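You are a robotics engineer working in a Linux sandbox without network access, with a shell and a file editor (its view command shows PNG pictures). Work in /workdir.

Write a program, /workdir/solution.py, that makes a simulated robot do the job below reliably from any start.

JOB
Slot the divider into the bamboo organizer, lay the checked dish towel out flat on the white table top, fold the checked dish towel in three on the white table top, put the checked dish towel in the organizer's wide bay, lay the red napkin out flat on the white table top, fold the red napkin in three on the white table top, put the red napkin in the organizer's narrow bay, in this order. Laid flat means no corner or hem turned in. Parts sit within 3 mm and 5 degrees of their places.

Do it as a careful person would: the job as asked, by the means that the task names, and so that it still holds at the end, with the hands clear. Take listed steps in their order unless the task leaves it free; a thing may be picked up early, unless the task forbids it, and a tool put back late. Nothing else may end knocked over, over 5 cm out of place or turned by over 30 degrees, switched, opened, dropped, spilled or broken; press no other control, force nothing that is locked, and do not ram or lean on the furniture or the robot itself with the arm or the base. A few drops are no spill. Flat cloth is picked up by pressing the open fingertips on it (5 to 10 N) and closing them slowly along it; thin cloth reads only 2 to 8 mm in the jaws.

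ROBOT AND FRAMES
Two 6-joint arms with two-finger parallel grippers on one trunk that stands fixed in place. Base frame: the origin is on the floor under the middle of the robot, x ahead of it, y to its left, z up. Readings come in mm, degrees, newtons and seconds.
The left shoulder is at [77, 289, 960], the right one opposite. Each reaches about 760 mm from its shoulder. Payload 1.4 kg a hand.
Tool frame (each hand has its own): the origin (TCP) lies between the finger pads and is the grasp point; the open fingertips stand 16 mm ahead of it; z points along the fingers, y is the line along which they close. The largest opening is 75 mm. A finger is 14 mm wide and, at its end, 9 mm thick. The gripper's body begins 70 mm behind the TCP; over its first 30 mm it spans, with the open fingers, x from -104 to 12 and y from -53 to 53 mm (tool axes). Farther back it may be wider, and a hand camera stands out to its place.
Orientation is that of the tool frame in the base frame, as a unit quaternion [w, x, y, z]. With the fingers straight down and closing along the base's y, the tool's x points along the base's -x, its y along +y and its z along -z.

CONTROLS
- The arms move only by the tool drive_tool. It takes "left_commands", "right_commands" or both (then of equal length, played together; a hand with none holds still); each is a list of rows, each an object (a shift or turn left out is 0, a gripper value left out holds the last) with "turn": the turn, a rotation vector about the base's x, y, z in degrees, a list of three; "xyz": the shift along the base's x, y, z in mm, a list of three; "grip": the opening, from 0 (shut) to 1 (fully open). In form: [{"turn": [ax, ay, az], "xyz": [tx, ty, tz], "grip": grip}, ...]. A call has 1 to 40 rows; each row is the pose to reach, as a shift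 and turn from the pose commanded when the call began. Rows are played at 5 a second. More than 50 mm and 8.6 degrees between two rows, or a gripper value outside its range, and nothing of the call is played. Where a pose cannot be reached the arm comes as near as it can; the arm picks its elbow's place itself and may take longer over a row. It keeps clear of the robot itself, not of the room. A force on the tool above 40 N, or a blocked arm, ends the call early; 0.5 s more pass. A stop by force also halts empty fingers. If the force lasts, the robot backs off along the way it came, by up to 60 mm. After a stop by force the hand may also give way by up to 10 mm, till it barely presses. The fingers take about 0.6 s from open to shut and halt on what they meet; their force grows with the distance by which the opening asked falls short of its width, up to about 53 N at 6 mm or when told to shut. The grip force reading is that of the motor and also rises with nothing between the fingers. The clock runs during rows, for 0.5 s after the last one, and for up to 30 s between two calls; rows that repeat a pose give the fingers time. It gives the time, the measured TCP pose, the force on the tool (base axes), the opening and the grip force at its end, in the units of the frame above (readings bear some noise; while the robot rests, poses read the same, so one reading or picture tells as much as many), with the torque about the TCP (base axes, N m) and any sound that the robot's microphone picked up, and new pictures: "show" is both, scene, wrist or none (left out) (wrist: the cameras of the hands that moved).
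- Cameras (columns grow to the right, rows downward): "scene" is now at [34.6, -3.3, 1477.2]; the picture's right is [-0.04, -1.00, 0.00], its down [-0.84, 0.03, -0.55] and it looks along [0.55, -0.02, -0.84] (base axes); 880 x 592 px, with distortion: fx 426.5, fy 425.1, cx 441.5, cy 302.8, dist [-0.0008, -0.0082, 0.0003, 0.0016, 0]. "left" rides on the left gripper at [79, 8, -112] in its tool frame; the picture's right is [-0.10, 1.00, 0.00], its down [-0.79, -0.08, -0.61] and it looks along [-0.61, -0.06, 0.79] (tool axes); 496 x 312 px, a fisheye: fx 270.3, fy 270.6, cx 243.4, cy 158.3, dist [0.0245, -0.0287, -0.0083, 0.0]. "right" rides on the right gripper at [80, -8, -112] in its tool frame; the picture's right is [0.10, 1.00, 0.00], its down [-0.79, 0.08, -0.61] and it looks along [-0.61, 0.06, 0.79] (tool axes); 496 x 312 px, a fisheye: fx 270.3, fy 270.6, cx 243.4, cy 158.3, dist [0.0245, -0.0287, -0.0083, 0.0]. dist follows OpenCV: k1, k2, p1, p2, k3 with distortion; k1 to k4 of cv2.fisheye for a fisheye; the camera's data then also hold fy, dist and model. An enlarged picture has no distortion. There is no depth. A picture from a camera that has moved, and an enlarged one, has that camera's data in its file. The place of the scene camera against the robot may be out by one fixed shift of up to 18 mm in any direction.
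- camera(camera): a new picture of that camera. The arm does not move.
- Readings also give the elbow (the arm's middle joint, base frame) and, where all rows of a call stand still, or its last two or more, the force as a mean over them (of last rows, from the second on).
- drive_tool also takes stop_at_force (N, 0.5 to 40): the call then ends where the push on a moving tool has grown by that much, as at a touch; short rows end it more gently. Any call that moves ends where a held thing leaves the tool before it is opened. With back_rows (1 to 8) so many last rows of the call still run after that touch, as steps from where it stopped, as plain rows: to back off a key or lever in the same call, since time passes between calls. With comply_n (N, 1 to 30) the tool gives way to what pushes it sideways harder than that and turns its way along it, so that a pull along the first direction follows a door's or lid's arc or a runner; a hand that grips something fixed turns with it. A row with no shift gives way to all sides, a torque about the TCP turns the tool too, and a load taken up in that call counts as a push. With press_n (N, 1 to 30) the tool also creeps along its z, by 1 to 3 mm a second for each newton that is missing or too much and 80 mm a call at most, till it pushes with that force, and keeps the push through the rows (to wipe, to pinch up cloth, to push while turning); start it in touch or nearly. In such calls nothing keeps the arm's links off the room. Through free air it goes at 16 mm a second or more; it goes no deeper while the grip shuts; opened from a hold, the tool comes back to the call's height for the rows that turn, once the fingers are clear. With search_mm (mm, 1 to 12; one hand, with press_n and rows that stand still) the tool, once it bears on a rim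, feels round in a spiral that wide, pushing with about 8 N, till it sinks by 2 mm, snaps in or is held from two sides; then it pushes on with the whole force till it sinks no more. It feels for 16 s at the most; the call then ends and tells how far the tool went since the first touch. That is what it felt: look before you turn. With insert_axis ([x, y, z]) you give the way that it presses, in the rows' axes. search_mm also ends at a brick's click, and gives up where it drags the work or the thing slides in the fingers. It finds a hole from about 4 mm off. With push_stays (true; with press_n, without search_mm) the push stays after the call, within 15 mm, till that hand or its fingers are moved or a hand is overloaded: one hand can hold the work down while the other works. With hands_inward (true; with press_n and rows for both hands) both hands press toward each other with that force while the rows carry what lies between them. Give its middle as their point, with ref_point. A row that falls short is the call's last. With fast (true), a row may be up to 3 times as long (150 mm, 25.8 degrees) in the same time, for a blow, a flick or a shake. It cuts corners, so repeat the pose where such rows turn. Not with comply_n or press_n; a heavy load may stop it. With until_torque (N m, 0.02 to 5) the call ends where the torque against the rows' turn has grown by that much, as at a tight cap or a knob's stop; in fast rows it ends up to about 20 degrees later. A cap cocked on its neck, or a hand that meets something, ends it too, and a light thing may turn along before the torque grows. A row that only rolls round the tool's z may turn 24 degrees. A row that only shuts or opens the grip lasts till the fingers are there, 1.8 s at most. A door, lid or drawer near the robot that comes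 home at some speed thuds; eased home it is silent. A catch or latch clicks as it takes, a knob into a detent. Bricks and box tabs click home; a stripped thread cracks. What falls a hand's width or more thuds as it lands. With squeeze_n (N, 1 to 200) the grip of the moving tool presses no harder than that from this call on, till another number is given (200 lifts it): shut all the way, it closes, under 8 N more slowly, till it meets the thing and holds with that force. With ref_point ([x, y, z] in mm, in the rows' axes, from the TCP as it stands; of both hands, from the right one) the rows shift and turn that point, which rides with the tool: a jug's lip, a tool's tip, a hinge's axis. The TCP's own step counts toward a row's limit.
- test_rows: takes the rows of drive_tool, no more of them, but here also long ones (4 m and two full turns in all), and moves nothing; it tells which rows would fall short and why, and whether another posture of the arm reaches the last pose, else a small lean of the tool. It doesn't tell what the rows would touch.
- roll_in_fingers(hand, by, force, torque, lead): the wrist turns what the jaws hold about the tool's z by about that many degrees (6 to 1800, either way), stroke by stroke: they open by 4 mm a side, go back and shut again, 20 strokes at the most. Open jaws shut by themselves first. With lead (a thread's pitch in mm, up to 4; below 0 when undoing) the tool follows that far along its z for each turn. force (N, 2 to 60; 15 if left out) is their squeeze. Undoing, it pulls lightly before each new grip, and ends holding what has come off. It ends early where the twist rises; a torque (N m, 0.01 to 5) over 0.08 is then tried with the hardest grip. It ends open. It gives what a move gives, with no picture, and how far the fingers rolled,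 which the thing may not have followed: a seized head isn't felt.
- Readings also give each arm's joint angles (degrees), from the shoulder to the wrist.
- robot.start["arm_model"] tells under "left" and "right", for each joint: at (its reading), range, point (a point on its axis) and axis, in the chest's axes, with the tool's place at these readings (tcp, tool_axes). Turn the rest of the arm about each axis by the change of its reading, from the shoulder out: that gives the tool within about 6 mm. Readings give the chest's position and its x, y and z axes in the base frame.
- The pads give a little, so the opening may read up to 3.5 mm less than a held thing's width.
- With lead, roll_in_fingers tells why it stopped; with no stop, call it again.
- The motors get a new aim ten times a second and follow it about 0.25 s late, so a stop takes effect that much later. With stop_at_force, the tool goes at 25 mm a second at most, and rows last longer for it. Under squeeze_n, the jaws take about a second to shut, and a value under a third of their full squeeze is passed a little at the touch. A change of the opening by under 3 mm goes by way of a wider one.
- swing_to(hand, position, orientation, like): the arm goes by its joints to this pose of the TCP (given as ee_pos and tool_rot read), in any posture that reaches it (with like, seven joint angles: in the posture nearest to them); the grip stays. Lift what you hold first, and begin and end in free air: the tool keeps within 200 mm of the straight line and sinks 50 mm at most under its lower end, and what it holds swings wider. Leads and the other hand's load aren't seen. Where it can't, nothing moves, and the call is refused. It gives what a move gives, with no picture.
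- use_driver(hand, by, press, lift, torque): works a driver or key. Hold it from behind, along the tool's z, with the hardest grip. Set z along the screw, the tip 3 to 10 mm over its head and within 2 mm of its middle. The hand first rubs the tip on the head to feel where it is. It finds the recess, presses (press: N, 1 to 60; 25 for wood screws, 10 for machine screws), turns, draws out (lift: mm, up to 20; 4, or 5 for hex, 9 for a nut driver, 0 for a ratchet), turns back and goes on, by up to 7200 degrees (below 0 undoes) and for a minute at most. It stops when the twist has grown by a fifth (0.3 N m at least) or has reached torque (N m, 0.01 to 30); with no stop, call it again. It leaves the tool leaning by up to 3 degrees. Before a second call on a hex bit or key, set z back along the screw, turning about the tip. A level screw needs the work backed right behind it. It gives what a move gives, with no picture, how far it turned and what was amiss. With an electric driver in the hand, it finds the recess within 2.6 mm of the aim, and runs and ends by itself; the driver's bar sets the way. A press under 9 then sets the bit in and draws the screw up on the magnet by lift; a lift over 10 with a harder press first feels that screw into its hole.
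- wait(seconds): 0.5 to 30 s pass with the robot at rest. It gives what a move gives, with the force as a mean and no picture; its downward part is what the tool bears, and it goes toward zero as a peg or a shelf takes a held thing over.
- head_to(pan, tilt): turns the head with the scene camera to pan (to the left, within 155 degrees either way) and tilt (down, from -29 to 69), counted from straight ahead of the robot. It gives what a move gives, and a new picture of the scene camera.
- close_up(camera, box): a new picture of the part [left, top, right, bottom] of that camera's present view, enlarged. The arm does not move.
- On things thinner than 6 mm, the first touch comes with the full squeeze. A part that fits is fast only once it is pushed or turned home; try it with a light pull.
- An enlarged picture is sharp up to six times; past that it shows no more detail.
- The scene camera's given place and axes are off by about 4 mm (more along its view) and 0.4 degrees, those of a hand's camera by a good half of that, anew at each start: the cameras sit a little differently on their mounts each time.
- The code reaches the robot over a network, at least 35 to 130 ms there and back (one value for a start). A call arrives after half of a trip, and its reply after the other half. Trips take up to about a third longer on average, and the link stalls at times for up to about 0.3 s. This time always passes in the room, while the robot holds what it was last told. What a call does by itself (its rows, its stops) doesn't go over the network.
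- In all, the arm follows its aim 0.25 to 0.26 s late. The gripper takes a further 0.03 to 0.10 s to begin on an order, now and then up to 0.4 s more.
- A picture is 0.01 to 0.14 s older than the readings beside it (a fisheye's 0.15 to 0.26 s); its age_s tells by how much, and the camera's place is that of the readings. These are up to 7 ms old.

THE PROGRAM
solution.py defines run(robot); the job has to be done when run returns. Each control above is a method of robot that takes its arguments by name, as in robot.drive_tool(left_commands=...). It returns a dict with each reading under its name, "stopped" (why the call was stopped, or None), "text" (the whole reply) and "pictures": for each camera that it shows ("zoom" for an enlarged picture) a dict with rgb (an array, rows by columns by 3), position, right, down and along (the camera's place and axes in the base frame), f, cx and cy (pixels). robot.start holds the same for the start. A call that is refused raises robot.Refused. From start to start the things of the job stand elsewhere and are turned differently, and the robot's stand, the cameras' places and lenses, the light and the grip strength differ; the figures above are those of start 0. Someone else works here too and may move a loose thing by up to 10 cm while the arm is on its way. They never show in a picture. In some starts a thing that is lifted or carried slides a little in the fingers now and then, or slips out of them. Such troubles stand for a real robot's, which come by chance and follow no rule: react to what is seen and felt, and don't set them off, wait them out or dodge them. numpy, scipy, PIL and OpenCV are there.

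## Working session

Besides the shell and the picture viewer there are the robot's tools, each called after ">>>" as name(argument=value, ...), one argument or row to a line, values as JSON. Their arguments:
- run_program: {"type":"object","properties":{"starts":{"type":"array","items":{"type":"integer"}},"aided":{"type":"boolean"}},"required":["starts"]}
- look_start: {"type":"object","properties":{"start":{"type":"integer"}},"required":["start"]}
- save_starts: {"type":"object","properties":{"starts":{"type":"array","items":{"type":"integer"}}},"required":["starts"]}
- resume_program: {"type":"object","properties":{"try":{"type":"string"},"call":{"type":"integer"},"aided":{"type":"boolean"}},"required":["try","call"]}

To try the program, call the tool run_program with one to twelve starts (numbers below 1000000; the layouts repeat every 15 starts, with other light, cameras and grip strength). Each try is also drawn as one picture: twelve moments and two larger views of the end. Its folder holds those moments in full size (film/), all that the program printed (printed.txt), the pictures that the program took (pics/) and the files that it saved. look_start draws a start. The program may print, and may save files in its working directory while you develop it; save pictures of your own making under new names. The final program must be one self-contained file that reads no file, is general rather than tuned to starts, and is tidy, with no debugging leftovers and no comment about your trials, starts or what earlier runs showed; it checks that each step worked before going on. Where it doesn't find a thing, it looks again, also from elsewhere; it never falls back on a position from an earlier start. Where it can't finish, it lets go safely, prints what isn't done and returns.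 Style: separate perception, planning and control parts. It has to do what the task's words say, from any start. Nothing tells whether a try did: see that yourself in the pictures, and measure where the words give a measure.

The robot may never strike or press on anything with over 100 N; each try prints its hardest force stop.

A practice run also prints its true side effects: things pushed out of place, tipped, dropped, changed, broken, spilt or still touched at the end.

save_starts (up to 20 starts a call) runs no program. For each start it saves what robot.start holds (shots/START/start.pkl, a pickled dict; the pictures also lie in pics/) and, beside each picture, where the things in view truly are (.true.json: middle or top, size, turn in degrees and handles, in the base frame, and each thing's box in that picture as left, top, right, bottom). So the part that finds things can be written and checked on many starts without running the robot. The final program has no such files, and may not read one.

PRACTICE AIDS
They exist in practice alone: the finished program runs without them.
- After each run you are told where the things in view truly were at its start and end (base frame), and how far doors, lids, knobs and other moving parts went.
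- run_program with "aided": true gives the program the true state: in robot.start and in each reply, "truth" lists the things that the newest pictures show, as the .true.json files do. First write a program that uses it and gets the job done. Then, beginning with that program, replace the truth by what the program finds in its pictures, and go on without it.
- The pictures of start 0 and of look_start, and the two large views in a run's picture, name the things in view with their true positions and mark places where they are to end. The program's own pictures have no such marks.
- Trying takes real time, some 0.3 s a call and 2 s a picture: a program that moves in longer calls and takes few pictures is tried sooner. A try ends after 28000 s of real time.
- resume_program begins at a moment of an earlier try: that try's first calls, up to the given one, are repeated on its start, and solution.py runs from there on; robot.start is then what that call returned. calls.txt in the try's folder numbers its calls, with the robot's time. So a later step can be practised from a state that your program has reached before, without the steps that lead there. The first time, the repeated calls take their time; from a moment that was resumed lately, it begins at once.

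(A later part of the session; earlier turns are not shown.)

```bash
cd /workdir; cat src/g_cloth.py src/h_run.py dev/dbg.py dev/y2.py
```

```text
# ---------------------------------------------------------------------------------------------
# The job: flattening, folding and stowing a cloth
# ---------------------------------------------------------------------------------------------

def set_down(station, goals, press):
    """Lower the fingertips from just above these poses till they press on the cloth."""
    station.arms.move({hand: [goal.shifted(UP * height) for height in (12, 6)] for hand, goal in goals.items()}, [60, SLOW])
    station.arms.touch_down(goals, press)


def land(station, sighting, goals, opening, press, thickness=1.0):
    """Set fingertips on the cloth, see through the hands' cameras where they truly are, and mend that."""
    arms = station.arms
    arms.hover(goals, opening)
    set_down(station, goals, press)
    for hand in goals:
        pose, trim = arms.pose(hand), arms.errors[hand].trim
        sunk = station.level + thickness / 2 + 7 * abs(pose.rot[2, 0]) - pose.tip[2]
        trim[2] = np.clip(sunk, -8, 8)
        shift, likeness = match_views(sighting, arms.hand_picture(hand), arms.pose(hand), arms.opening(hand),
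                                      station.level + thickness)
        log('match', hand, shift, likeness, 'z', sunk, 'off', pose.tip[:2] - shift - goals[hand].tip[:2])  # dev
        if likeness < 0.45:
            raise Setback(f"the {sighting.cloth.name} is not where it was seen")
        if likeness > 0.75 and sunk > -12:
            trim[:2] = -shift
    astray = {hand: goal for hand, goal in goals.items() if norm((arms.pose(hand).tip - goal.tip)[:2]) > 4}
    if astray:
        arms.shift({hand: UP * 14 for hand in astray}, 60)
        set_down(station, astray, press)


def slide_cloth(station, sighting, ways, thickness=1.0, press=3.5):
    """Take the cloth along the table under the shut fingertips."""
    if ways is None:
        raise Setback(f"the {sighting.cloth.name} is out of reach")
    log('slide', {hand: (way[0].tip[:2] - D['off'][:2], way[-1].tip[:2] - D['off'][:2]) for hand, way in ways.items()})  # dev
    land(station, sighting, {hand: way[0] for hand, way in ways.items()}, 0, press, thickness)
    station.arms.slide(ways, press)


def pinch_up(station, sighting, pinches):
    """Pinch the cloth with each hand; a hand that gets nothing tries again."""
    arms = station.arms
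    for attempt, (roll, press) in enumerate(((0, 7), (-1.5, 9), (1.5, 9), (0, 12))):
        goals = {hand: pinch.pose(station.level + 0.5, roll) for hand, pinch in pinches.items()}
        if attempt:
            set_down(station, goals, press)
        else:
            land(station, sighting, goals, PLEAT_WIDTH, press)
        corners(station, sighting.cloth, sighting.sheet, 'L')  # dev
        arms.gather(pinches, press)
        corners(station, sighting.cloth, sighting.sheet, 'P'); [snap(arms, hand, 'P') for hand in SIDE]  # dev
        log('pinched', {hand: arms.opening(hand) for hand in pinches})  # dev
        pinches = {hand: pinch for hand, pinch in pinches.items() if arms.opening(hand) < 0.45}
        if not pinches:
            return
        arms.smooth_out(pinches)
    raise Setback(f"the fingers do not get hold of the {sighting.cloth.name}")


def flatten(station, cloth, tried):
    """Draw the corners out till the cloth lies flat in its place; gives it as last seen.

    What is still turned in then is let hang over the table's edge, where it falls open; a square cloth is turned
    to bring each of its hems there.
    """
    best, idle, hung = 0.0, 0, False
    for attempt in range(20):
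        sighting, home = station.search(station.find_cloth, cloth), station.home(cloth)
        slack, sheet, scene = sighting.slack(), sighting.sheet, (station.level, station.obstacles)
        placed = norm(sheet.corners() - home.corners()).max() < 20 and sheet.corners()[:, 0].min() > station.front - 3
        if slack < 5.5 + attempt / 4 and placed:
            return sighting
        idle, best = 0 if sighting.cover > best + 0.015 else idle + 1, max(best, sighting.cover)
        if attempt and not idle:
            tried.clear()
        squared = slack < 70 and abs(sighting.turned()) < 10
        ways = None
        if slack > 5.5 and (squared or (idle > 1 and sighting.cover > 0.7)):
            narrow = cloth.length - sheet.span > 18 and cloth.width - sheet.depth < 10
            if cloth.length == cloth.width and (narrow or hung and slack > 15):
                ways, hung = plan_quarter_turn(sighting, home, *scene), False
                log('edge turn', ways is not None)  # dev
            elif not hung or idle > 3:
                ways, hung, best = plan_edge_hang(sighting, home, *scene, station.front), True, 0.0
                log('edge hang', ways is not None)  # dev
        if not station.arms.can_follow(ways):
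            choice = plan_slides(sighting, home, *scene, station.front, tried)
            corners, ways = next((slides for slides in choice if station.arms.can_follow(slides[1])), (None, None))
            tried[corners] += 1
        slide_cloth(station, sighting, ways)
    raise Setback(f"the {cloth.name} does not lie flat")


def fold_in_three(station, sighting):
    """Lift the flat cloth by the crease after its left third and lay that on the right hem."""
    arms, sheet = station.arms, sighting.sheet
    rise, over = fold_arc(sheet.span / 3)
    pinches = next((pinches for pinches in plan_crease_holds(sighting, station.level, station.obstacles)[:40]
                    if arms.can_follow({hand: [pinches[hand].pose(station.level)] + way
                                        for hand, way in carrying(pinches, sheet, rise + over, station.level).items()})), None)
    if pinches is None:
        raise Setback(f"the hands cannot reach both ends of the {sighting.cloth.name}'s crease")
    log('fold', {h: (p.spot - D['off'][:2], round(p.yaw), p.pitch) for h, p in pinches.items()})  # dev
    corners(station, sighting.cloth, sheet, 'F')  # dev
    pinch_up(station, sighting, pinches)
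    arms.move(carrying(pinches, sheet, rise, station.level), 70, hold=1)
    corners(station, sighting.cloth, sheet, 'U'); [snap(arms, hand, 'U') for hand in SIDE]  # dev
    arms.move(carrying(pinches, sheet, over, station.level), 70, hold=1)
    log('end', {h: (arms.pose(h).tip - D['off'], round(np.degrees(np.arcsin(arms.pose(h).rot[2, 1]))), arms.opening(h)) for h in SIDE})  # dev
    corners(station, sighting.cloth, sheet, 'E'); [snap(arms, hand, 'end') for hand in SIDE]  # dev
    arms.stand(SIDE, 2, dict.fromkeys(SIDE, 20))
    arms.move(carrying(pinches, sheet, over[-1] + np.array([(-30, 0, 0), (-34, 35, 0)]), station.level), 60)
    arms.park(); corners(station, sighting.cloth, sheet, 'R')  # dev


def take_strip(station, sighting):
    """Let the folded strip's end jut over the table's edge and clamp all its layers there; gives the place on the edge."""
    arms, sheet = station.arms, sighting.sheet
    slide_cloth(station, sighting, plan_overhang(sighting, station.level, station.obstacles, station.front), thickness=6)
    edge = at_height([station.front, sheet.centre[1]], station.level)
    poses, widths = scooping(edge)
    arms.move({"right": [arms.pose("right").shifted(UP * 25), poses[0]]}, CARRY, {"right": FULL_OPENING})
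    arms.move({"right": poses[1:2]}, 60, hold=2)
    snap(arms, 'right', 'dip')  # dev
    arms.move({"right": poses[2:3]}, SLOW, hold=2)
    arms.work_through("right", poses[2:], widths[2:])
    snap(arms, 'right', 'clamp'); log('clamped', arms.opening('right'))  # dev
    if arms.opening("right") < 2.0:
        raise Setback(f"the fingers do not get hold of the folded {sighting.cloth.name}")
    return edge


def stow(station, sighting):
    """Take the folded strip by its near end and lay it into its bay."""
    arms, cloth = station.arms, sighting.cloth
    station.find_organizer()
    edge = take_strip(station, sighting)
    tail = station.look_for(station.find_cloth, cloth, 4).line[:, 0]
    hanging = np.clip(np.percentile(tail, 92) - arms.pose("right").tip[0], cloth.width - 70, cloth.width - 20)
    log('hanging', np.percentile(tail, 92) - arms.pose("right").tip[0], 'bite', cloth.width - hanging)  # dev
    arms.move({"right": stowing_ways(edge, cloth, hanging, station.bay(cloth), station.level)[0]}, 100, hold=2)
    arms.errors["right"].trim[:] = 0
    for _ in range(3):
        _, crossing, laying, wiping = stowing_ways(edge, cloth, hanging, station.bay(cloth), station.level)
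        arms.move({"right": crossing}, CARRY, hold=2)
        if station.organizer_stays():
            break
        arms.move({"right": crossing[:1]}, CARRY, hold=2)
        station.look_for(station.find_organizer)
    snap(arms, 'right', 'hang'); log('hang', arms.opening('right'))  # dev
    arms.move({"right": laying[:4]}, CARRY, hold=2); snap(arms, 'right', 'low'); laying = laying[4:]  # dev
    arms.move({"right": laying}, 80, hold=2)
    log('laid', arms.pose('right').tip - D['off'], arms.opening('right')); snap(arms, 'right', 'laid')  # dev
    arms.stand(["right"], 3, {"right": 22})
    snap(arms, 'right', 'open'); zoom(station, 'open', (320, -480), (680, -160))  # dev
    arms.move({"right": wiping}, 60)
    snap(arms, 'right', 'wiped')  # dev


def nudge(station, sighting, shift):
    """Draw a strip along the floor of its bay."""
    ways = plan_nudge(sighting, station.bay(sighting.cloth), shift, station.level)
    if ways is None:
        raise Setback(f"the fingers cannot reach the {sighting.cloth.name} in its bay")
    station.arms.hover({"right": ways["right"][0]}, 0)
    set_down(station, {"right": ways["right"][0]}, 3.5)
    station.arms.slide(ways, 3.5, 40)


def put_away(station, cloth, done):
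    """Look how the cloth lies and take the step that this calls for, till it lies folded in its bay."""
    reason, nudges, tried = "it does not come to lie well", 0, Counter()
    for _ in range(12):
        try:
            sighting = station.search(station.find_cloth, cloth, 6)
            station.find_organizer()
            if done[cloth] and station.bay(cloth).beyond(sighting.middle) < 0:
                sighting = station.find_cloth(cloth, ORGANIZER_FLOOR + 4)
                shift = misplacement(sighting, station.bay(cloth))
                zoom(station, 'done', (320, -480), (680, -160)); log(truth(cloth.name))  # dev
                if shift is None or nudges == 3:
                    done[cloth] = 3
                    return
                nudges += 1
                nudge(station, sighting, shift)
            elif done[cloth] and sighting.fold_error() < 22:
                done[cloth] = 2
                keep(station, 'fold' + cloth.name[0])  # dev
                stow(station, sighting)
            else:
                done[cloth] = 0
                sighting = flatten(station, cloth, tried)
                done[cloth] = 1
                keep(station, 'flat' + cloth.name[0])  # dev
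                fold_in_three(station, sighting)
        except Setback as setback:
            reason = setback
            let_go(station)
    raise Setback(reason)


def run(robot):
    station, done = Station(robot), Counter()
    try:
        get_ready(station)
        slot_divider(station)
        done["divider"] = 1
        keep(station, 's0')  # dev
        for cloth in (TOWEL, NAPKIN):
            put_away(station, cloth, done)
        print("Done: the divider is in its slot, and both cloths lie folded in their bays.")
    except Setback as setback:
        with suppress(Setback):
            let_go(station)
        left = ["slot the divider"][done["divider"]:]
        for cloth in (TOWEL, NAPKIN):
            left += [f"{step} the {cloth.name}" for step in ("lay flat", "fold", "stow")][done[cloth]:]
        print(f"Stopped, as {setback}. Not done: {', '.join(left)}.")


# ---- dev hooks
import os,time,pickle,traceback
from PIL import Image
np.set_printoptions(precision=1,suppress=True,linewidth=220)
START=int(re.search(r'start(\d+)',os.getcwd()).group(1)) if re.search(r'start(\d+)',os.getcwd()) else 0
D=dict(n=0,t=0,t0=time.time(),k=0,truth={},off=np.zeros(3))
def log(*a):
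    with open('log.txt','a') as f: print(f"[{D['n']} t={D['t']:.0f}]",*[round(float(x),2) if isinstance(x,(float,np.floating)) else str(x).replace("array","").replace("np.float64","") for x in a],file=f)
_call=Arms.call
def call(self,control,**a):
    r=_call(self,control,**a); D['n']+=1; D['t']=self.state['time']; D['arms']=self
    for t in r.get('truth',[]) or []: D['truth'][t['name']]=t
    if control=='drive_tool':
        for l in r['text'].split('\n'):
            if not any(k in l for k in ('time:','_ee_pos','_tool_rot','wrist_force','ft_torque','_opening','finger_force','joint angles','_elbow','chest','head pan','mean force','joints allow','stops so far','truth','picture','as was asked')): log('   !',l[:170],*([self.force('right'),self.pose('right').tip] if 'force on' in l else []))
    return r
Arms.call=call
_si=Setback.__init__
def _init(self,*a): Exception.__init__(self,*a); log('SETBACK',*a)
Setback.__init__=_init
def truth(name):
    for k,t in D['truth'].items():
        if name in k: return t
def save(tag,im):
    D['k']+=1; Image.fromarray(np.ascontiguousarray(im)).save(f"d{D['k']:03d}_{D['n']}_{tag}.jpg",quality=88)
def top_rgb(pic,v):
    px=pic.project(v.points).astype(np.float32); return cv2.remap(pic.rgb,px[...,0],px[...,1],cv2.INTER_LINEAR).astype(np.uint8)[::-1,::-1].copy()
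def draw(pic,s,marks=()):
    v=s.view; im=top_rgb(pic,v); H,W=im.shape[:2]; P=lambda p:(int(round(W-1-(p[1]-v.low[1]))),int(round(H-1-(p[0]-v.low[0]))))
    for p in s.line[::4]: cv2.circle(im,P(p),0,(0,255,0),-1)
    for c in s.corners:
        cv2.circle(im,P(c.point),3,(255,0,255),1); cv2.putText(im,f'{c.flaw:.1f}',P(c.point+c.outward*14+[0,10]),0,0.4,(255,0,0),1)
    return im
def over(pic,boxes,tag):
    im=pic.rgb.astype(np.uint8).copy()
    for b in boxes:
        c=b.corners()
        for i,j in Box.EDGES:
            for p in pic.project(np.linspace(c[i],c[j],2+int(norm(c[i]-c[j])/6))): cv2.circle(im,(int(round(p[0])),int(round(p[1]))),0,(0,255,0),-1)
    save(tag,im)
_find=Station.find_cloth
def find_cloth(self,cloth,*a):
    s=_find(self,cloth,*a); save('look'+cloth.name[0],draw(self.picture,s)); t=truth(cloth.name); h=s.sheet; o=D['off'][:2]
    log('look',cloth.name[:3],'cover',s.cover,'c',h.centre-o,np.array([h.depth,h.span]),'yaw',h.yaw,'slack',s.slack(),'fold',s.fold_error(),'| true',*([np.array(t['corners']).astype(int).tolist(),t['top_z']] if t else [])); return s
Station.find_cloth=find_cloth
_survey=Station.survey
def survey(self):
    _survey(self); t=truth('bamboo org'); D['off']=self.organizer.centre-(t['centre'] if t else [485,-322,762])-[0,0,0.5]; log('survey',D['off'],self.slot,self.front-D['off'][0])
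Station.survey=survey
_fd=fit_divider
def fit_divider(picture,guess,gate):
    b,ag=_fd(picture,guess,gate); over(picture,[b],'div'); t=truth('divider') or {}
    log('divider fit',(b.centre-guess.centre),ag,'meas',b.centre-D['off'],b.yaw,np.degrees(b.rot[2,0]),'true',t.get('centre'),t.get('yaw'),t.get('foot_top_z')); return b,ag
_fa=fit_arm_errors
def fit_arm_errors(e,v,t,o):
    _fa(e,v,t,o)
    if t: log('cal',e.hand,e.values)
def tlog(S,tag):
    if not D['truth']: log(tag,S.arms.force('right'),S.arms.opening('right')); return zoom(S,tag,(320,-480),(680,-160))
    S.overview(); log(tag,*[(np.array(t['centre'],int),int(t['yaw']),t['tilt'],np.array(t['foot_top_z'],int)) for t in (truth('divider'),truth('slotted') if tag[:4] in 'open clos lift' else truth('bamboo org')) if t],S.arms.force('right'),S.arms.opening('right'))
def snap(arms,hand,tag):
    save(tag+hand[0],arms.call('camera',camera=hand)['pictures'][hand]['rgb'][:230,40:450][::-1,::-1])
def zoom(S,tag,lo=(300,-150),hi=(620,280)):
    S.overview(); save(tag,S.close_up([[x+D['off'][0],y+D['off'][1],S.level] for x in (lo[0],hi[0]) for y in (lo[1],hi[1])]).rgb.astype(np.uint8)[::2,::2])
def guarded(f):
    def run(robot):
        try: f(robot)
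        except Exception: log(traceback.format_exc()[-900:]); print('EXC')
        log('end real',time.time()-D['t0'])
    return run
def keep(S,name='state'):
    pickle.dump(dict(n=D['n'],off=D['off'],plain={k:getattr(S,k) for k in('gaze','level','front','slot','camera_shift')},boxes={k:vars(getattr(S,k)) for k in('organizer','rest') if getattr(S,k)},err={h:vars(e) for h,e in S.arms.errors.items()}),open(name+'.pkl','wb')); log('keep',name)
def restore(robot,f):
    S=Station(robot); d=pickle.load(open(f,'rb')); vars(S).update(d['plain']); vars(S).update({k:Box(**v) for k,v in d['boxes'].items()}); D['off']=d['off']
    for h,e in d['err'].items(): vars(S.arms.errors[h]).update(e)
    return S
def variant():
    import fcntl
    with open('/workdir/dev/queue.txt','r+') as f:
        fcntl.flock(f,fcntl.LOCK_EX); L=f.read().strip().split('\n'); f.seek(0); f.truncate(); f.write('\n'.join(L[1:]))
    log(L[0]); return eval('dict('+L[0]+')')
def side_view(A,tag):
    save(tag,A.call('close_up',camera='scene',box=[290,190,590,490])['pictures']['zoom']['rgb'][::2,::2]); snap(A,'right',tag)
def corners(S,cloth,sheet,tag):
    if not D['truth']: return
    S.overview(); t=truth(cloth.name); A=S.arms
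    loc=lambda p:[int(round(v)) for v in ((p[:2]-sheet.centre)@sheet.ahead,(p[:2]-sheet.centre)@sheet.across-sheet.span/6,p[2]-S.level)]
    c=[loc(np.array(q)+D['off']) for q in t['corners']]
    if tag=='F': D['order']=[min(range(4),key=lambda i:norm(np.array(c[i][:2])-q)) for q in ((-130,100),(130,100),(-130,-200),(130,-200))]
    log('C',cloth.name[0],tag,json.dumps(dict(c=[c[i] for i in D['order']],tips=[loc(A.pose(h).tip) for h in SIDE],open=[A.opening(h) for h in SIDE],top=t['top_z']-740,
        tq=[A.state[h+'_ft_torque'] for h in SIDE],f=[list(A.force(h)) for h in SIDE],roll=[round(float(np.degrees(np.arcsin(A.pose(h).rot[2,1]))),1) for h in SIDE])))
import json
_td=Arms.touch_down
def touch_down(self,hands,press):
    z={h:self.pose(h).tip[2] for h in hands}; n=D['n']; _td(self,hands,press)
    if D['n']<70: log('touch',{h:(round(z[h]-D['off'][2]-740,1),round(self.pose(h).tip[2]-D['off'][2]-740,1),self.force(h)) for h in hands},D['n']-n)
Arms.touch_down=touch_down
_run=run
@guarded
def run(robot):
    _run(robot)
```

```bash
cd /workdir; ls runs | tail -50 | tr '\n' ' '; echo; cat dev/sh.py; cat dev/cs.py; cat dev/fl.py; cat dev/y16.py; cat dev/y17.py; cat dev/t71.py; cat dev/ed.py
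```

```text
055_start3013 055_start3014 055_start3015 055_start3016 055_start3017 055_start3018 055_start3019 055_start3020 055_start3021 056_start1 056_start2 057_start1 057_start2 058_start3012 059_start3022 059_start3023 059_start3024 059_start3025 059_start3026 059_start3027 059_start3028 059_start3029 059_start3030 059_start3031 060_start3023 061_start3024 062_start4020 062_start4026 062_start4027 062_start4028 062_start4029 062_start4033 062_start4035 062_start4041 062_start4042 062_start4043 062_start4044 062_start4048 063_start4020 063_start4052 063_start4057 063_start4061 063_start4063 063_start4064 063_start4066 063_start4067 063_start4072 063_start4076 063_start4078 063_start4079 
import sys,glob,os,re
from PIL import Image, ImageDraw
# sh.py run regex cols cellw cellh [starts]  -> one row group per start
run,rx,cols,w,h=sys.argv[1],sys.argv[2],*map(int,sys.argv[3:6]); starts=sys.argv[6:]
dirs=[f'/workdir/runs/{run}_start{s}' for s in starts] or sorted(glob.glob(f'/workdir/runs/{run}_start*'),key=lambda d:int(d.split('start')[1]))
cells=[]
for d in dirs:
    fs=[f for f in sorted(glob.glob(d+'/d*.jpg')) if re.search(rx,os.path.basename(f))]
    a,b=(os.environ.get('R','0:999').split(':')); fs=fs[int(a):int(b) if b else None]
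    cells+=fs+([None]*(-len(fs)%cols) if not os.environ.get('PACK') else [])
S=Image.new('RGB',(cols*w,h*((len(cells)+cols-1)//cols))); D=ImageDraw.Draw(S)
for k,f in enumerate(cells):
    if not f: continue
    im=Image.open(f); s=min(w/im.width,h/im.height); S.paste(im.resize((int(im.width*s),int(im.height*s)),Image.LANCZOS),(k%cols*w,k//cols*h))
    t=f.split('start')[1].split('/')[0]+' '+os.path.basename(f)[5:-4]; D.rectangle([k%cols*w,k//cols*h,k%cols*w+6*len(t),k//cols*h+11],fill=0); D.text((k%cols*w+1,k//cols*h),t,fill=(0,255,0))
S.save('/workdir/dev/s.png'); print(S.size)
import sys,glob,json,re,numpy as np
def order(c):
    c=sorted(c); n,f=sorted(c[:2],key=lambda p:-p[1]),sorted(c[2:],key=lambda p:-p[1]); return np.array([n[0],f[0],n[1],f[1]])
for kind in sys.argv[2]:
  for d in sorted(glob.glob(f'/workdir/runs/{sys.argv[1]}_start*')):
    R={}; pl=''
    def out():
        if 'R' not in R and 'E' not in R: return
        c=lambda t:order(R[t]['c']); m=(c('P')-c('L'))[:,1]; s=f"{d[-4:]} {pl} gath L{-m[0]:3d}{-m[1]:3d} R{m[2]:3d}{m[3]:3d} asym{(-m[0]-m[2])/2:4.0f}{(-m[1]-m[3])/2:4.0f} op {R['P']['open'][1]:.1f} {R['P']['open'][0]:.1f} roll {R['L']['roll'][1]:4.1f} {R['L']['roll'][0]:4.1f} tq {R['L']['tq'][1][0]:5.2f} {R['L']['tq'][0][0]:5.2f}"
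        if 'U' in R: s+=f" | U z{c('U')[0,2]:3d}{c('U')[1,2]:3d} hem{c('U')[2,1]:5d}{c('U')[3,1]:5d}"
        if 'E' in R: s+=f" | E {c('E')[2,1]:5d}{c('E')[3,1]:5d}"
        if 'R' in R: s+=f" | R {c('R')[2,1]:5d} w{c('R')[0,1]-c('R')[2,1]:4d}{c('R')[1,1]-c('R')[3,1]:4d} top{R['R']['top']:3.0f}"
        if 'B' in R: b=c('B'); s+=f" | B w{b[0,1]-b[2,1]:4d}{b[1,1]-b[3,1]:4d} l{b[0,0]-b[1,0]:4d}{b[2,0]-b[3,0]:4d} top{R['B']['top']:3.0f}"
        print(s)
    for l in open(d+'/log.txt'):
        if ' fold {' in l: n=[int(float(x)) for x in re.findall(r'-?\d+\.?\d*',l.split('fold')[1])]; p=f"x{n[4]} {n[6]:3d}/{n[7]} {n[2]:3d}/{n[3]}"
        m=re.search(r'\] C (.) (.) (\{.*)',l)
        if m and m[1]==kind:
            if m[2]=='F': out(); R={}; pl=p
            R[m[2]]=json.loads(m[3])
    out()
import sys,glob,os,re
from PIL import Image, ImageDraw
# fl.py run c|r [starts]: hand views at the end of each fold and the look after it
run,kind=sys.argv[1:3]; dirs=[f'/workdir/runs/{run}_start{s}' for s in sys.argv[3:]] or sorted(glob.glob(f'/workdir/runs/{run}_start*'),key=lambda d:int(d.split('start')[1]))
rows=[]
for d in dirs:
    fs=sorted(glob.glob(d+'/d*.jpg'))
    for i,f in enumerate(fs):
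        if f.endswith('endl.jpg'):
            look=next((g for g in fs[i:] if 'look' in g),None)
            if look and look.endswith(f'look{kind}.jpg'): rows.append((d.split('start')[1],f,fs[i+1],look))
C=int(os.environ.get('C',5)); w,h=330,190; S=Image.new('RGB',(C*w,2*h*-(-len(rows)//C))); D=ImageDraw.Draw(S)
for k,(s,l,r,look) in enumerate(rows):
    x,y=k%C*w,k//C*2*h
    S.paste(Image.open(l).crop((90,0,320,230)).resize((160,h)),(x,y)); S.paste(Image.open(r).crop((90,0,320,230)).resize((160,h)),(x,y+h))
    im=Image.open(look); z=min(168/im.width,2*h/im.height); S.paste(im.resize((int(im.width*z),int(im.height*z)),Image.LANCZOS),(x+160,y)); D.text((x+162,y+2*h-12),s,fill=(0,255,0))
S.save('/workdir/dev/s.png')
@guarded
def run(robot):
    global TAUT
    TAUT=(2.0,6.0)[START//15%2]; log('TAUT',TAUT)
    S=Station(robot); get_ready(S); slot_divider(S); done=Counter()
    for cloth in (TOWEL,NAPKIN):
        s=flatten(S,cloth,Counter()); keep(S,'flat'+cloth.name[0]); fold_in_three(S,s); s=S.search(S.find_cloth,cloth,6); keep(S,'fold'+cloth.name[0])
        stow(S,s); s=S.search(S.find_cloth,cloth,9); zoom(S,'done',(320,-480),(680,-160)); corners(S,cloth,S.bay(cloth),'B')
    print('Done')
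def trial(S,cloth,rng):
    global PLEAT_WIDTH
    A=S.arms; s=flatten(S,cloth,Counter()); sheet=s.sheet
    PLEAT_WIDTH=float(rng.choice([40,48,56])); off=round(rng.uniform(-16,8) if cloth is TOWEL else rng.uniform(-11,11)); ins=[int(rng.choice([16,24])),int(rng.choice([10,18]))]
    spots=[s.inset(sheet.point(end*sheet.depth/2,sheet.span/6+off),-end*sheet.ahead,i) for end,i in zip((-1,1),ins)]
    O=[[p for p in pinch_options(h,q,sheet.yaw,S.level,S.obstacles,0) if p.pitch>10] for h,q in zip(('right','left'),spots)]
    pairs=[dict(left=l,right=r) for r,l in product(*O) if arm_gap(dict(left=l.pose(S.level+10),right=r.pose(S.level+10)))>26]
    if not pairs: return log('no pair')
    P=pairs[rng.integers(len(pairs))]
    log('T',json.dumps(dict(k=cloth.name[0],w=PLEAT_WIDTH,off=off,ins=ins,pitch=[P['right'].pitch,P['left'].pitch],x=P['right'].spot[0]-D['off'][0])))
    corners(S,cloth,sheet,'F')
    land(S,s,{h:p.pose(S.level+0.5) for h,p in P.items()},PLEAT_WIDTH,7); A.gather(P,7)
    corners(S,cloth,sheet,'P'); [snap(A,h,'P') for h in SIDE]
    A.smooth_out(P)
@guarded
def run(robot):
    global PLEAT_WIDTH
    S=Station(robot); rng=np.random.default_rng(START); get_ready(S); slot_divider(S); cloth=(TOWEL,NAPKIN)[START//15%2]
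    if cloth is NAPKIN: put_away(S,TOWEL,Counter())
    while D['n']<520:
        try: trial(S,cloth,rng)
        except Setback: let_go(S)
import sys; args=sys.argv[1:]; sys.argv=sys.argv[:1]
exec(open('dev/t70.py').read())
code=open('src/b_see.py').read(); code=code[code.index('def fit_arm_errors'):code.index('@dataclass\nclass Corner')].replace("    if agreement(values, 0.4) < 250:","    print('   agree',round(agreement(values,0.4)),round(agreement(values,0.8)),len(misses(values)),values)\n    if 0:"); exec(code)
for run in args:
    d=f'runs/{run}'; L=open(d+'/log.txt').read(); off=np.array([float(v) for v in re.search(r'survey \[(.*?)\]',L)[1].split()]); z=float(re.search(r"touch \{'right': \(\(.*?\), \((.*?)\)",L)[1])
    org=Box.standing(np.array([485,-322])+off[:2],740+off[2],0.1,ORGANIZER_SIZE)
    V=[view(f,'right') for f in sorted(glob.glob(d+'/pics/*right.png'))[1:5]]; e=ArmErrors('right'); e.camera=np.median([camera_slip(p,q) for q,p in V],axis=0)
    for q,p in V: p.remount(q,q,e.camera)
    print(run,z,off); fit_arm_errors(e,V,[],org)
    t=e.correct(Pose(np.array([360,-80,740+off[2]+z]),pointing(36)),-1); fit_arm_errors(e,V,[t],org)
def sub(p,a,b):
    p='/workdir/src/'+p; s=open(p).read(); assert s.count(a)==1,(p,a,s.count(a)); open(p,'w').write(s.replace(a,b))
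def cut(p,start,end,b):
    p='/workdir/src/'+p; s=open(p).read(); i=s.index(start); j=s.index(end,i) if end else len(s); open(p,'w').write(s[:i]+b+s[j:])
```

```bash
cd /workdir; python3 dev/cs.py 062 cr; python3 dev/fl.py 062 c
```

```text
4026 x326   0/20   0/20 gath L 12 13 R 23 24 asym  -6  -6 op 2.9 2.9 roll  0.2  0.3 tq  0.09  0.11 | U z  7133 hem -155 -160 | E  -152 -165 | R  -168 w 134 124 top 22 | B w 132 133 l-274-265 top 16
4027 x334  -1/26  -1/26 gath L 19 15 R 28 21 asym  -4  -3 op 2.5 2.8 roll  0.1  0.2 tq  0.03 -0.05 | U z 23  2 hem -153 -154 | E  -149 -149 | R  -165 w 133 133 top  7 | B w 134 132 l-267-268 top 19
4028 x328   1/20   1/32 gath L 16 28 R 23 21 asym  -4   4 op 2.7 2.8 roll  0.2 -0.2 tq  0.17  0.09 | U z102 99 hem -152 -183 | E  -147 -184 | R  -195 w 145 112 top 23
4029 x316  15/20   0/14 gath L 17 25 R 27 17 asym  -5   4 op 2.2 2.5 roll  1.5  0.7 tq -0.36  0.24 | U z105 17 hem -146 -181 | E  -135 -190 | R  -186 w 151  92 top 30 | B w 123 144 l-259-263 top 36
4033 x331   0/26   0/26 gath L 15 15 R 30 23 asym  -8  -4 op 2.8 2.9 roll  0.4  0.0 tq  0.17  0.10 | U z 23  6 hem -150 -153 | E  -147 -150 | R  -165 w 134 134 top  6 | B w 134 131 l-267-268 top 22
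4035 x310  -1/14  -1/20 gath L 43 17 R 22 24 asym  10  -4 op 2.7 2.8 roll -0.0 -0.1 tq  0.20 -0.04 | U z 37136 hem -165 -154 | E  -160 -168 | R  -165 w 113 117 top 30 | B w 123 115 l-285-249 top 33
4041 x315  14/20  -1/20 gath L 20 13 R 32 24 asym  -6  -6 op 2.3 2.7 roll  1.1  0.1 tq -0.28  0.15 | U z 29  6 hem -145 -151 | E  -151 -165 | R  -166 w 132 130 top 19 | B w 134 131 l-268-265 top 21
4042 x331  -1/26  -1/26 gath L 15 16 R 30 23 asym  -8  -4 op 2.4 2.2 roll  0.6  0.2 tq  0.15  0.06 | U z 43  2 hem -149 -154 | E  -146 -179 | R  -163 w 134 132 top  7 | B w 134 130 l-267-266 top 21
4043 x323   1/20   1/32 gath L 16 29 R 24 25 asym  -4   2 op 2.6 2.5 roll  0.3 -0.0 tq  0.19  0.03 | U z101 19 hem -149 -150 | E  -154 -164 | R  -198 w 152 115 top 40 | B w 148 145 l-262-264 top 26
4044 x317   0/20   0/20 gath L 44 11 R 37 20 asym   4  -4 op 2.5 2.5 roll -0.6  0.6 tq  0.16 -0.09 | U z 52116 hem -155 -157 | E  -152 -164 | R  -162 w 112 107 top 38 | B w 139 140 l-265-261 top 38
4048 x329   0/26   0/26 gath L 16 14 R 27 21 asym  -6  -4 op 2.0 2.6 roll  0.2  0.0 tq  0.07 -0.05 | U z 26  2 hem -149 -156 | E  -149 -149 | R  -165 w 135 132 top 13 | B w 134 133 l-267-267 top 20
4026 x338   0/32   0/20 gath L 26 20 R 21 18 asym   2   1 op 2.1 2.1 roll  0.4  0.1 tq  0.09  0.14 | U z 12 52 hem  -97 -102 | E  -104 -107 | R  -107 w  83  81 top  4 | B w  82  81 l-245-249 top 16
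4027 x354   0/32   0/20 gath L 25 19 R 19 21 asym   3  -1 op 2.3 2.5 roll  0.2  0.1 tq  0.04 -0.09 | U z 15 75 hem  -93  -94 | E   -93  -88 | R  -109 w  78  80 top 23 | B w  81  79 l-245-248 top 28
4029 x338   0/32   0/26 gath L 29 22 R 18 25 asym   6  -2 op 1.8 2.2 roll  0.4  0.5 tq  0.09  0.27 | U z 49 46 hem -105  -94 | E  -110  -98 | R  -107 w  84  79 top 25 | B w  79  80 l-239-246 top 14
4033 x351  -1/32  -1/26 gath L 23 18 R 21 24 asym   1  -3 op 1.6 2.0 roll  0.7  0.2 tq  0.09  0.05 | U z 16 51 hem  -97  -97 | E  -102 -101 | R  -103 w  82  81 top  4 | B w  81  80 l-248-249 top 25
4035 x332   0/26   0/14 gath L 26 22 R 21 19 asym   2   2 op 2.2 2.2 roll -0.1 -0.3 tq  0.17  0.09 | U z 16 74 hem  -89 -100 | E   -86 -107 | R  -120 w 100  70 top 26 | B w  97  98 l-243-244 top 22
4041 x335  -1/32  -1/20 gath L 30 19 R 17 24 asym   6  -2 op 1.6 2.5 roll  0.3  0.1 tq  0.02  0.14 | U z 19 50 hem  -95 -103 | E   -88  -97 | R  -112 w  83  74 top 23 | B w  83  72 l-247-240 top 27
4042 x350  -1/32  -1/20 gath L 24 19 R 21 22 asym   2  -2 op 2.1 2.4 roll  0.8  0.2 tq  0.11  0.03 | U z 14 51 hem  -90  -94 | E   -88  -89 | R  -104 w  84  82 top 21 | B w  81  77 l-247-244 top 28
4043 x331  -1/26  -1/14 gath L 25 16 R 21 21 asym   2  -2 op 2.4 2.4 roll  0.3  0.1 tq  0.16 -0.11 | U z 17 92 hem  -84  -89 | E   -88  -98 | R  -103 w  81  82 top 21 | B w 101  84 l-243-243 top 24
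4044 x340  -1/32  -1/26 gath L 26 23 R 22 21 asym   2   1 op 2.4 2.2 roll  0.0  0.4 tq  0.11  0.08 | U z 12 48 hem  -95 -103 | E  -103 -102 | R  -107 w  83  81 top  4 | B w  81  81 l-247-247 top 16
4048 x350  -1/32  -1/20 gath L 20 21 R 25 21 asym  -2   0 op 1.5 2.3 roll  0.5 -0.1 tq  0.01 -0.11 | U z 11 92 hem  -92 -103 | E   -98 -114 | R  -104 w  83  81 top  4 | B w  82  80 l-247-248 top 16
```

View /workdir/dev/s.png

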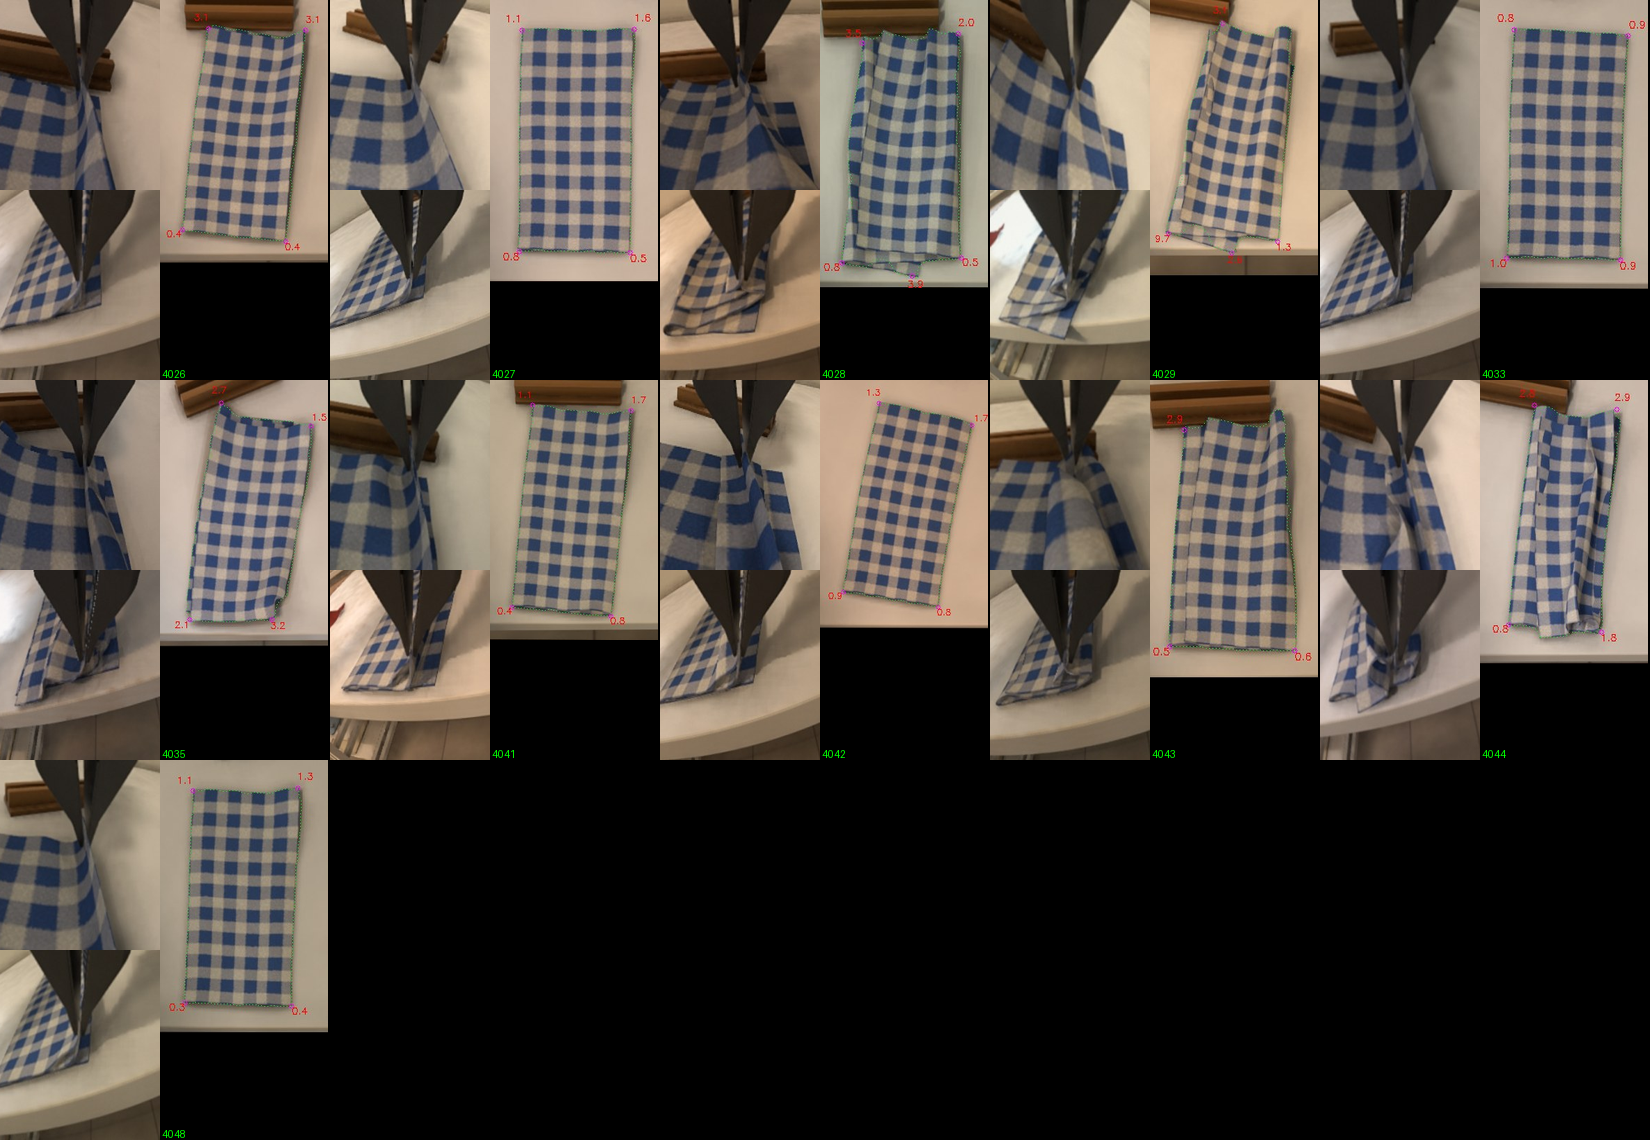

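```bash
cd /workdir; R=0:4 python3 dev/sh.py 062 '_(P|U)[lr]' 4 410 230 4033 4028 4029 4043 4044 4035
```

```text
(1640, 1380)
```

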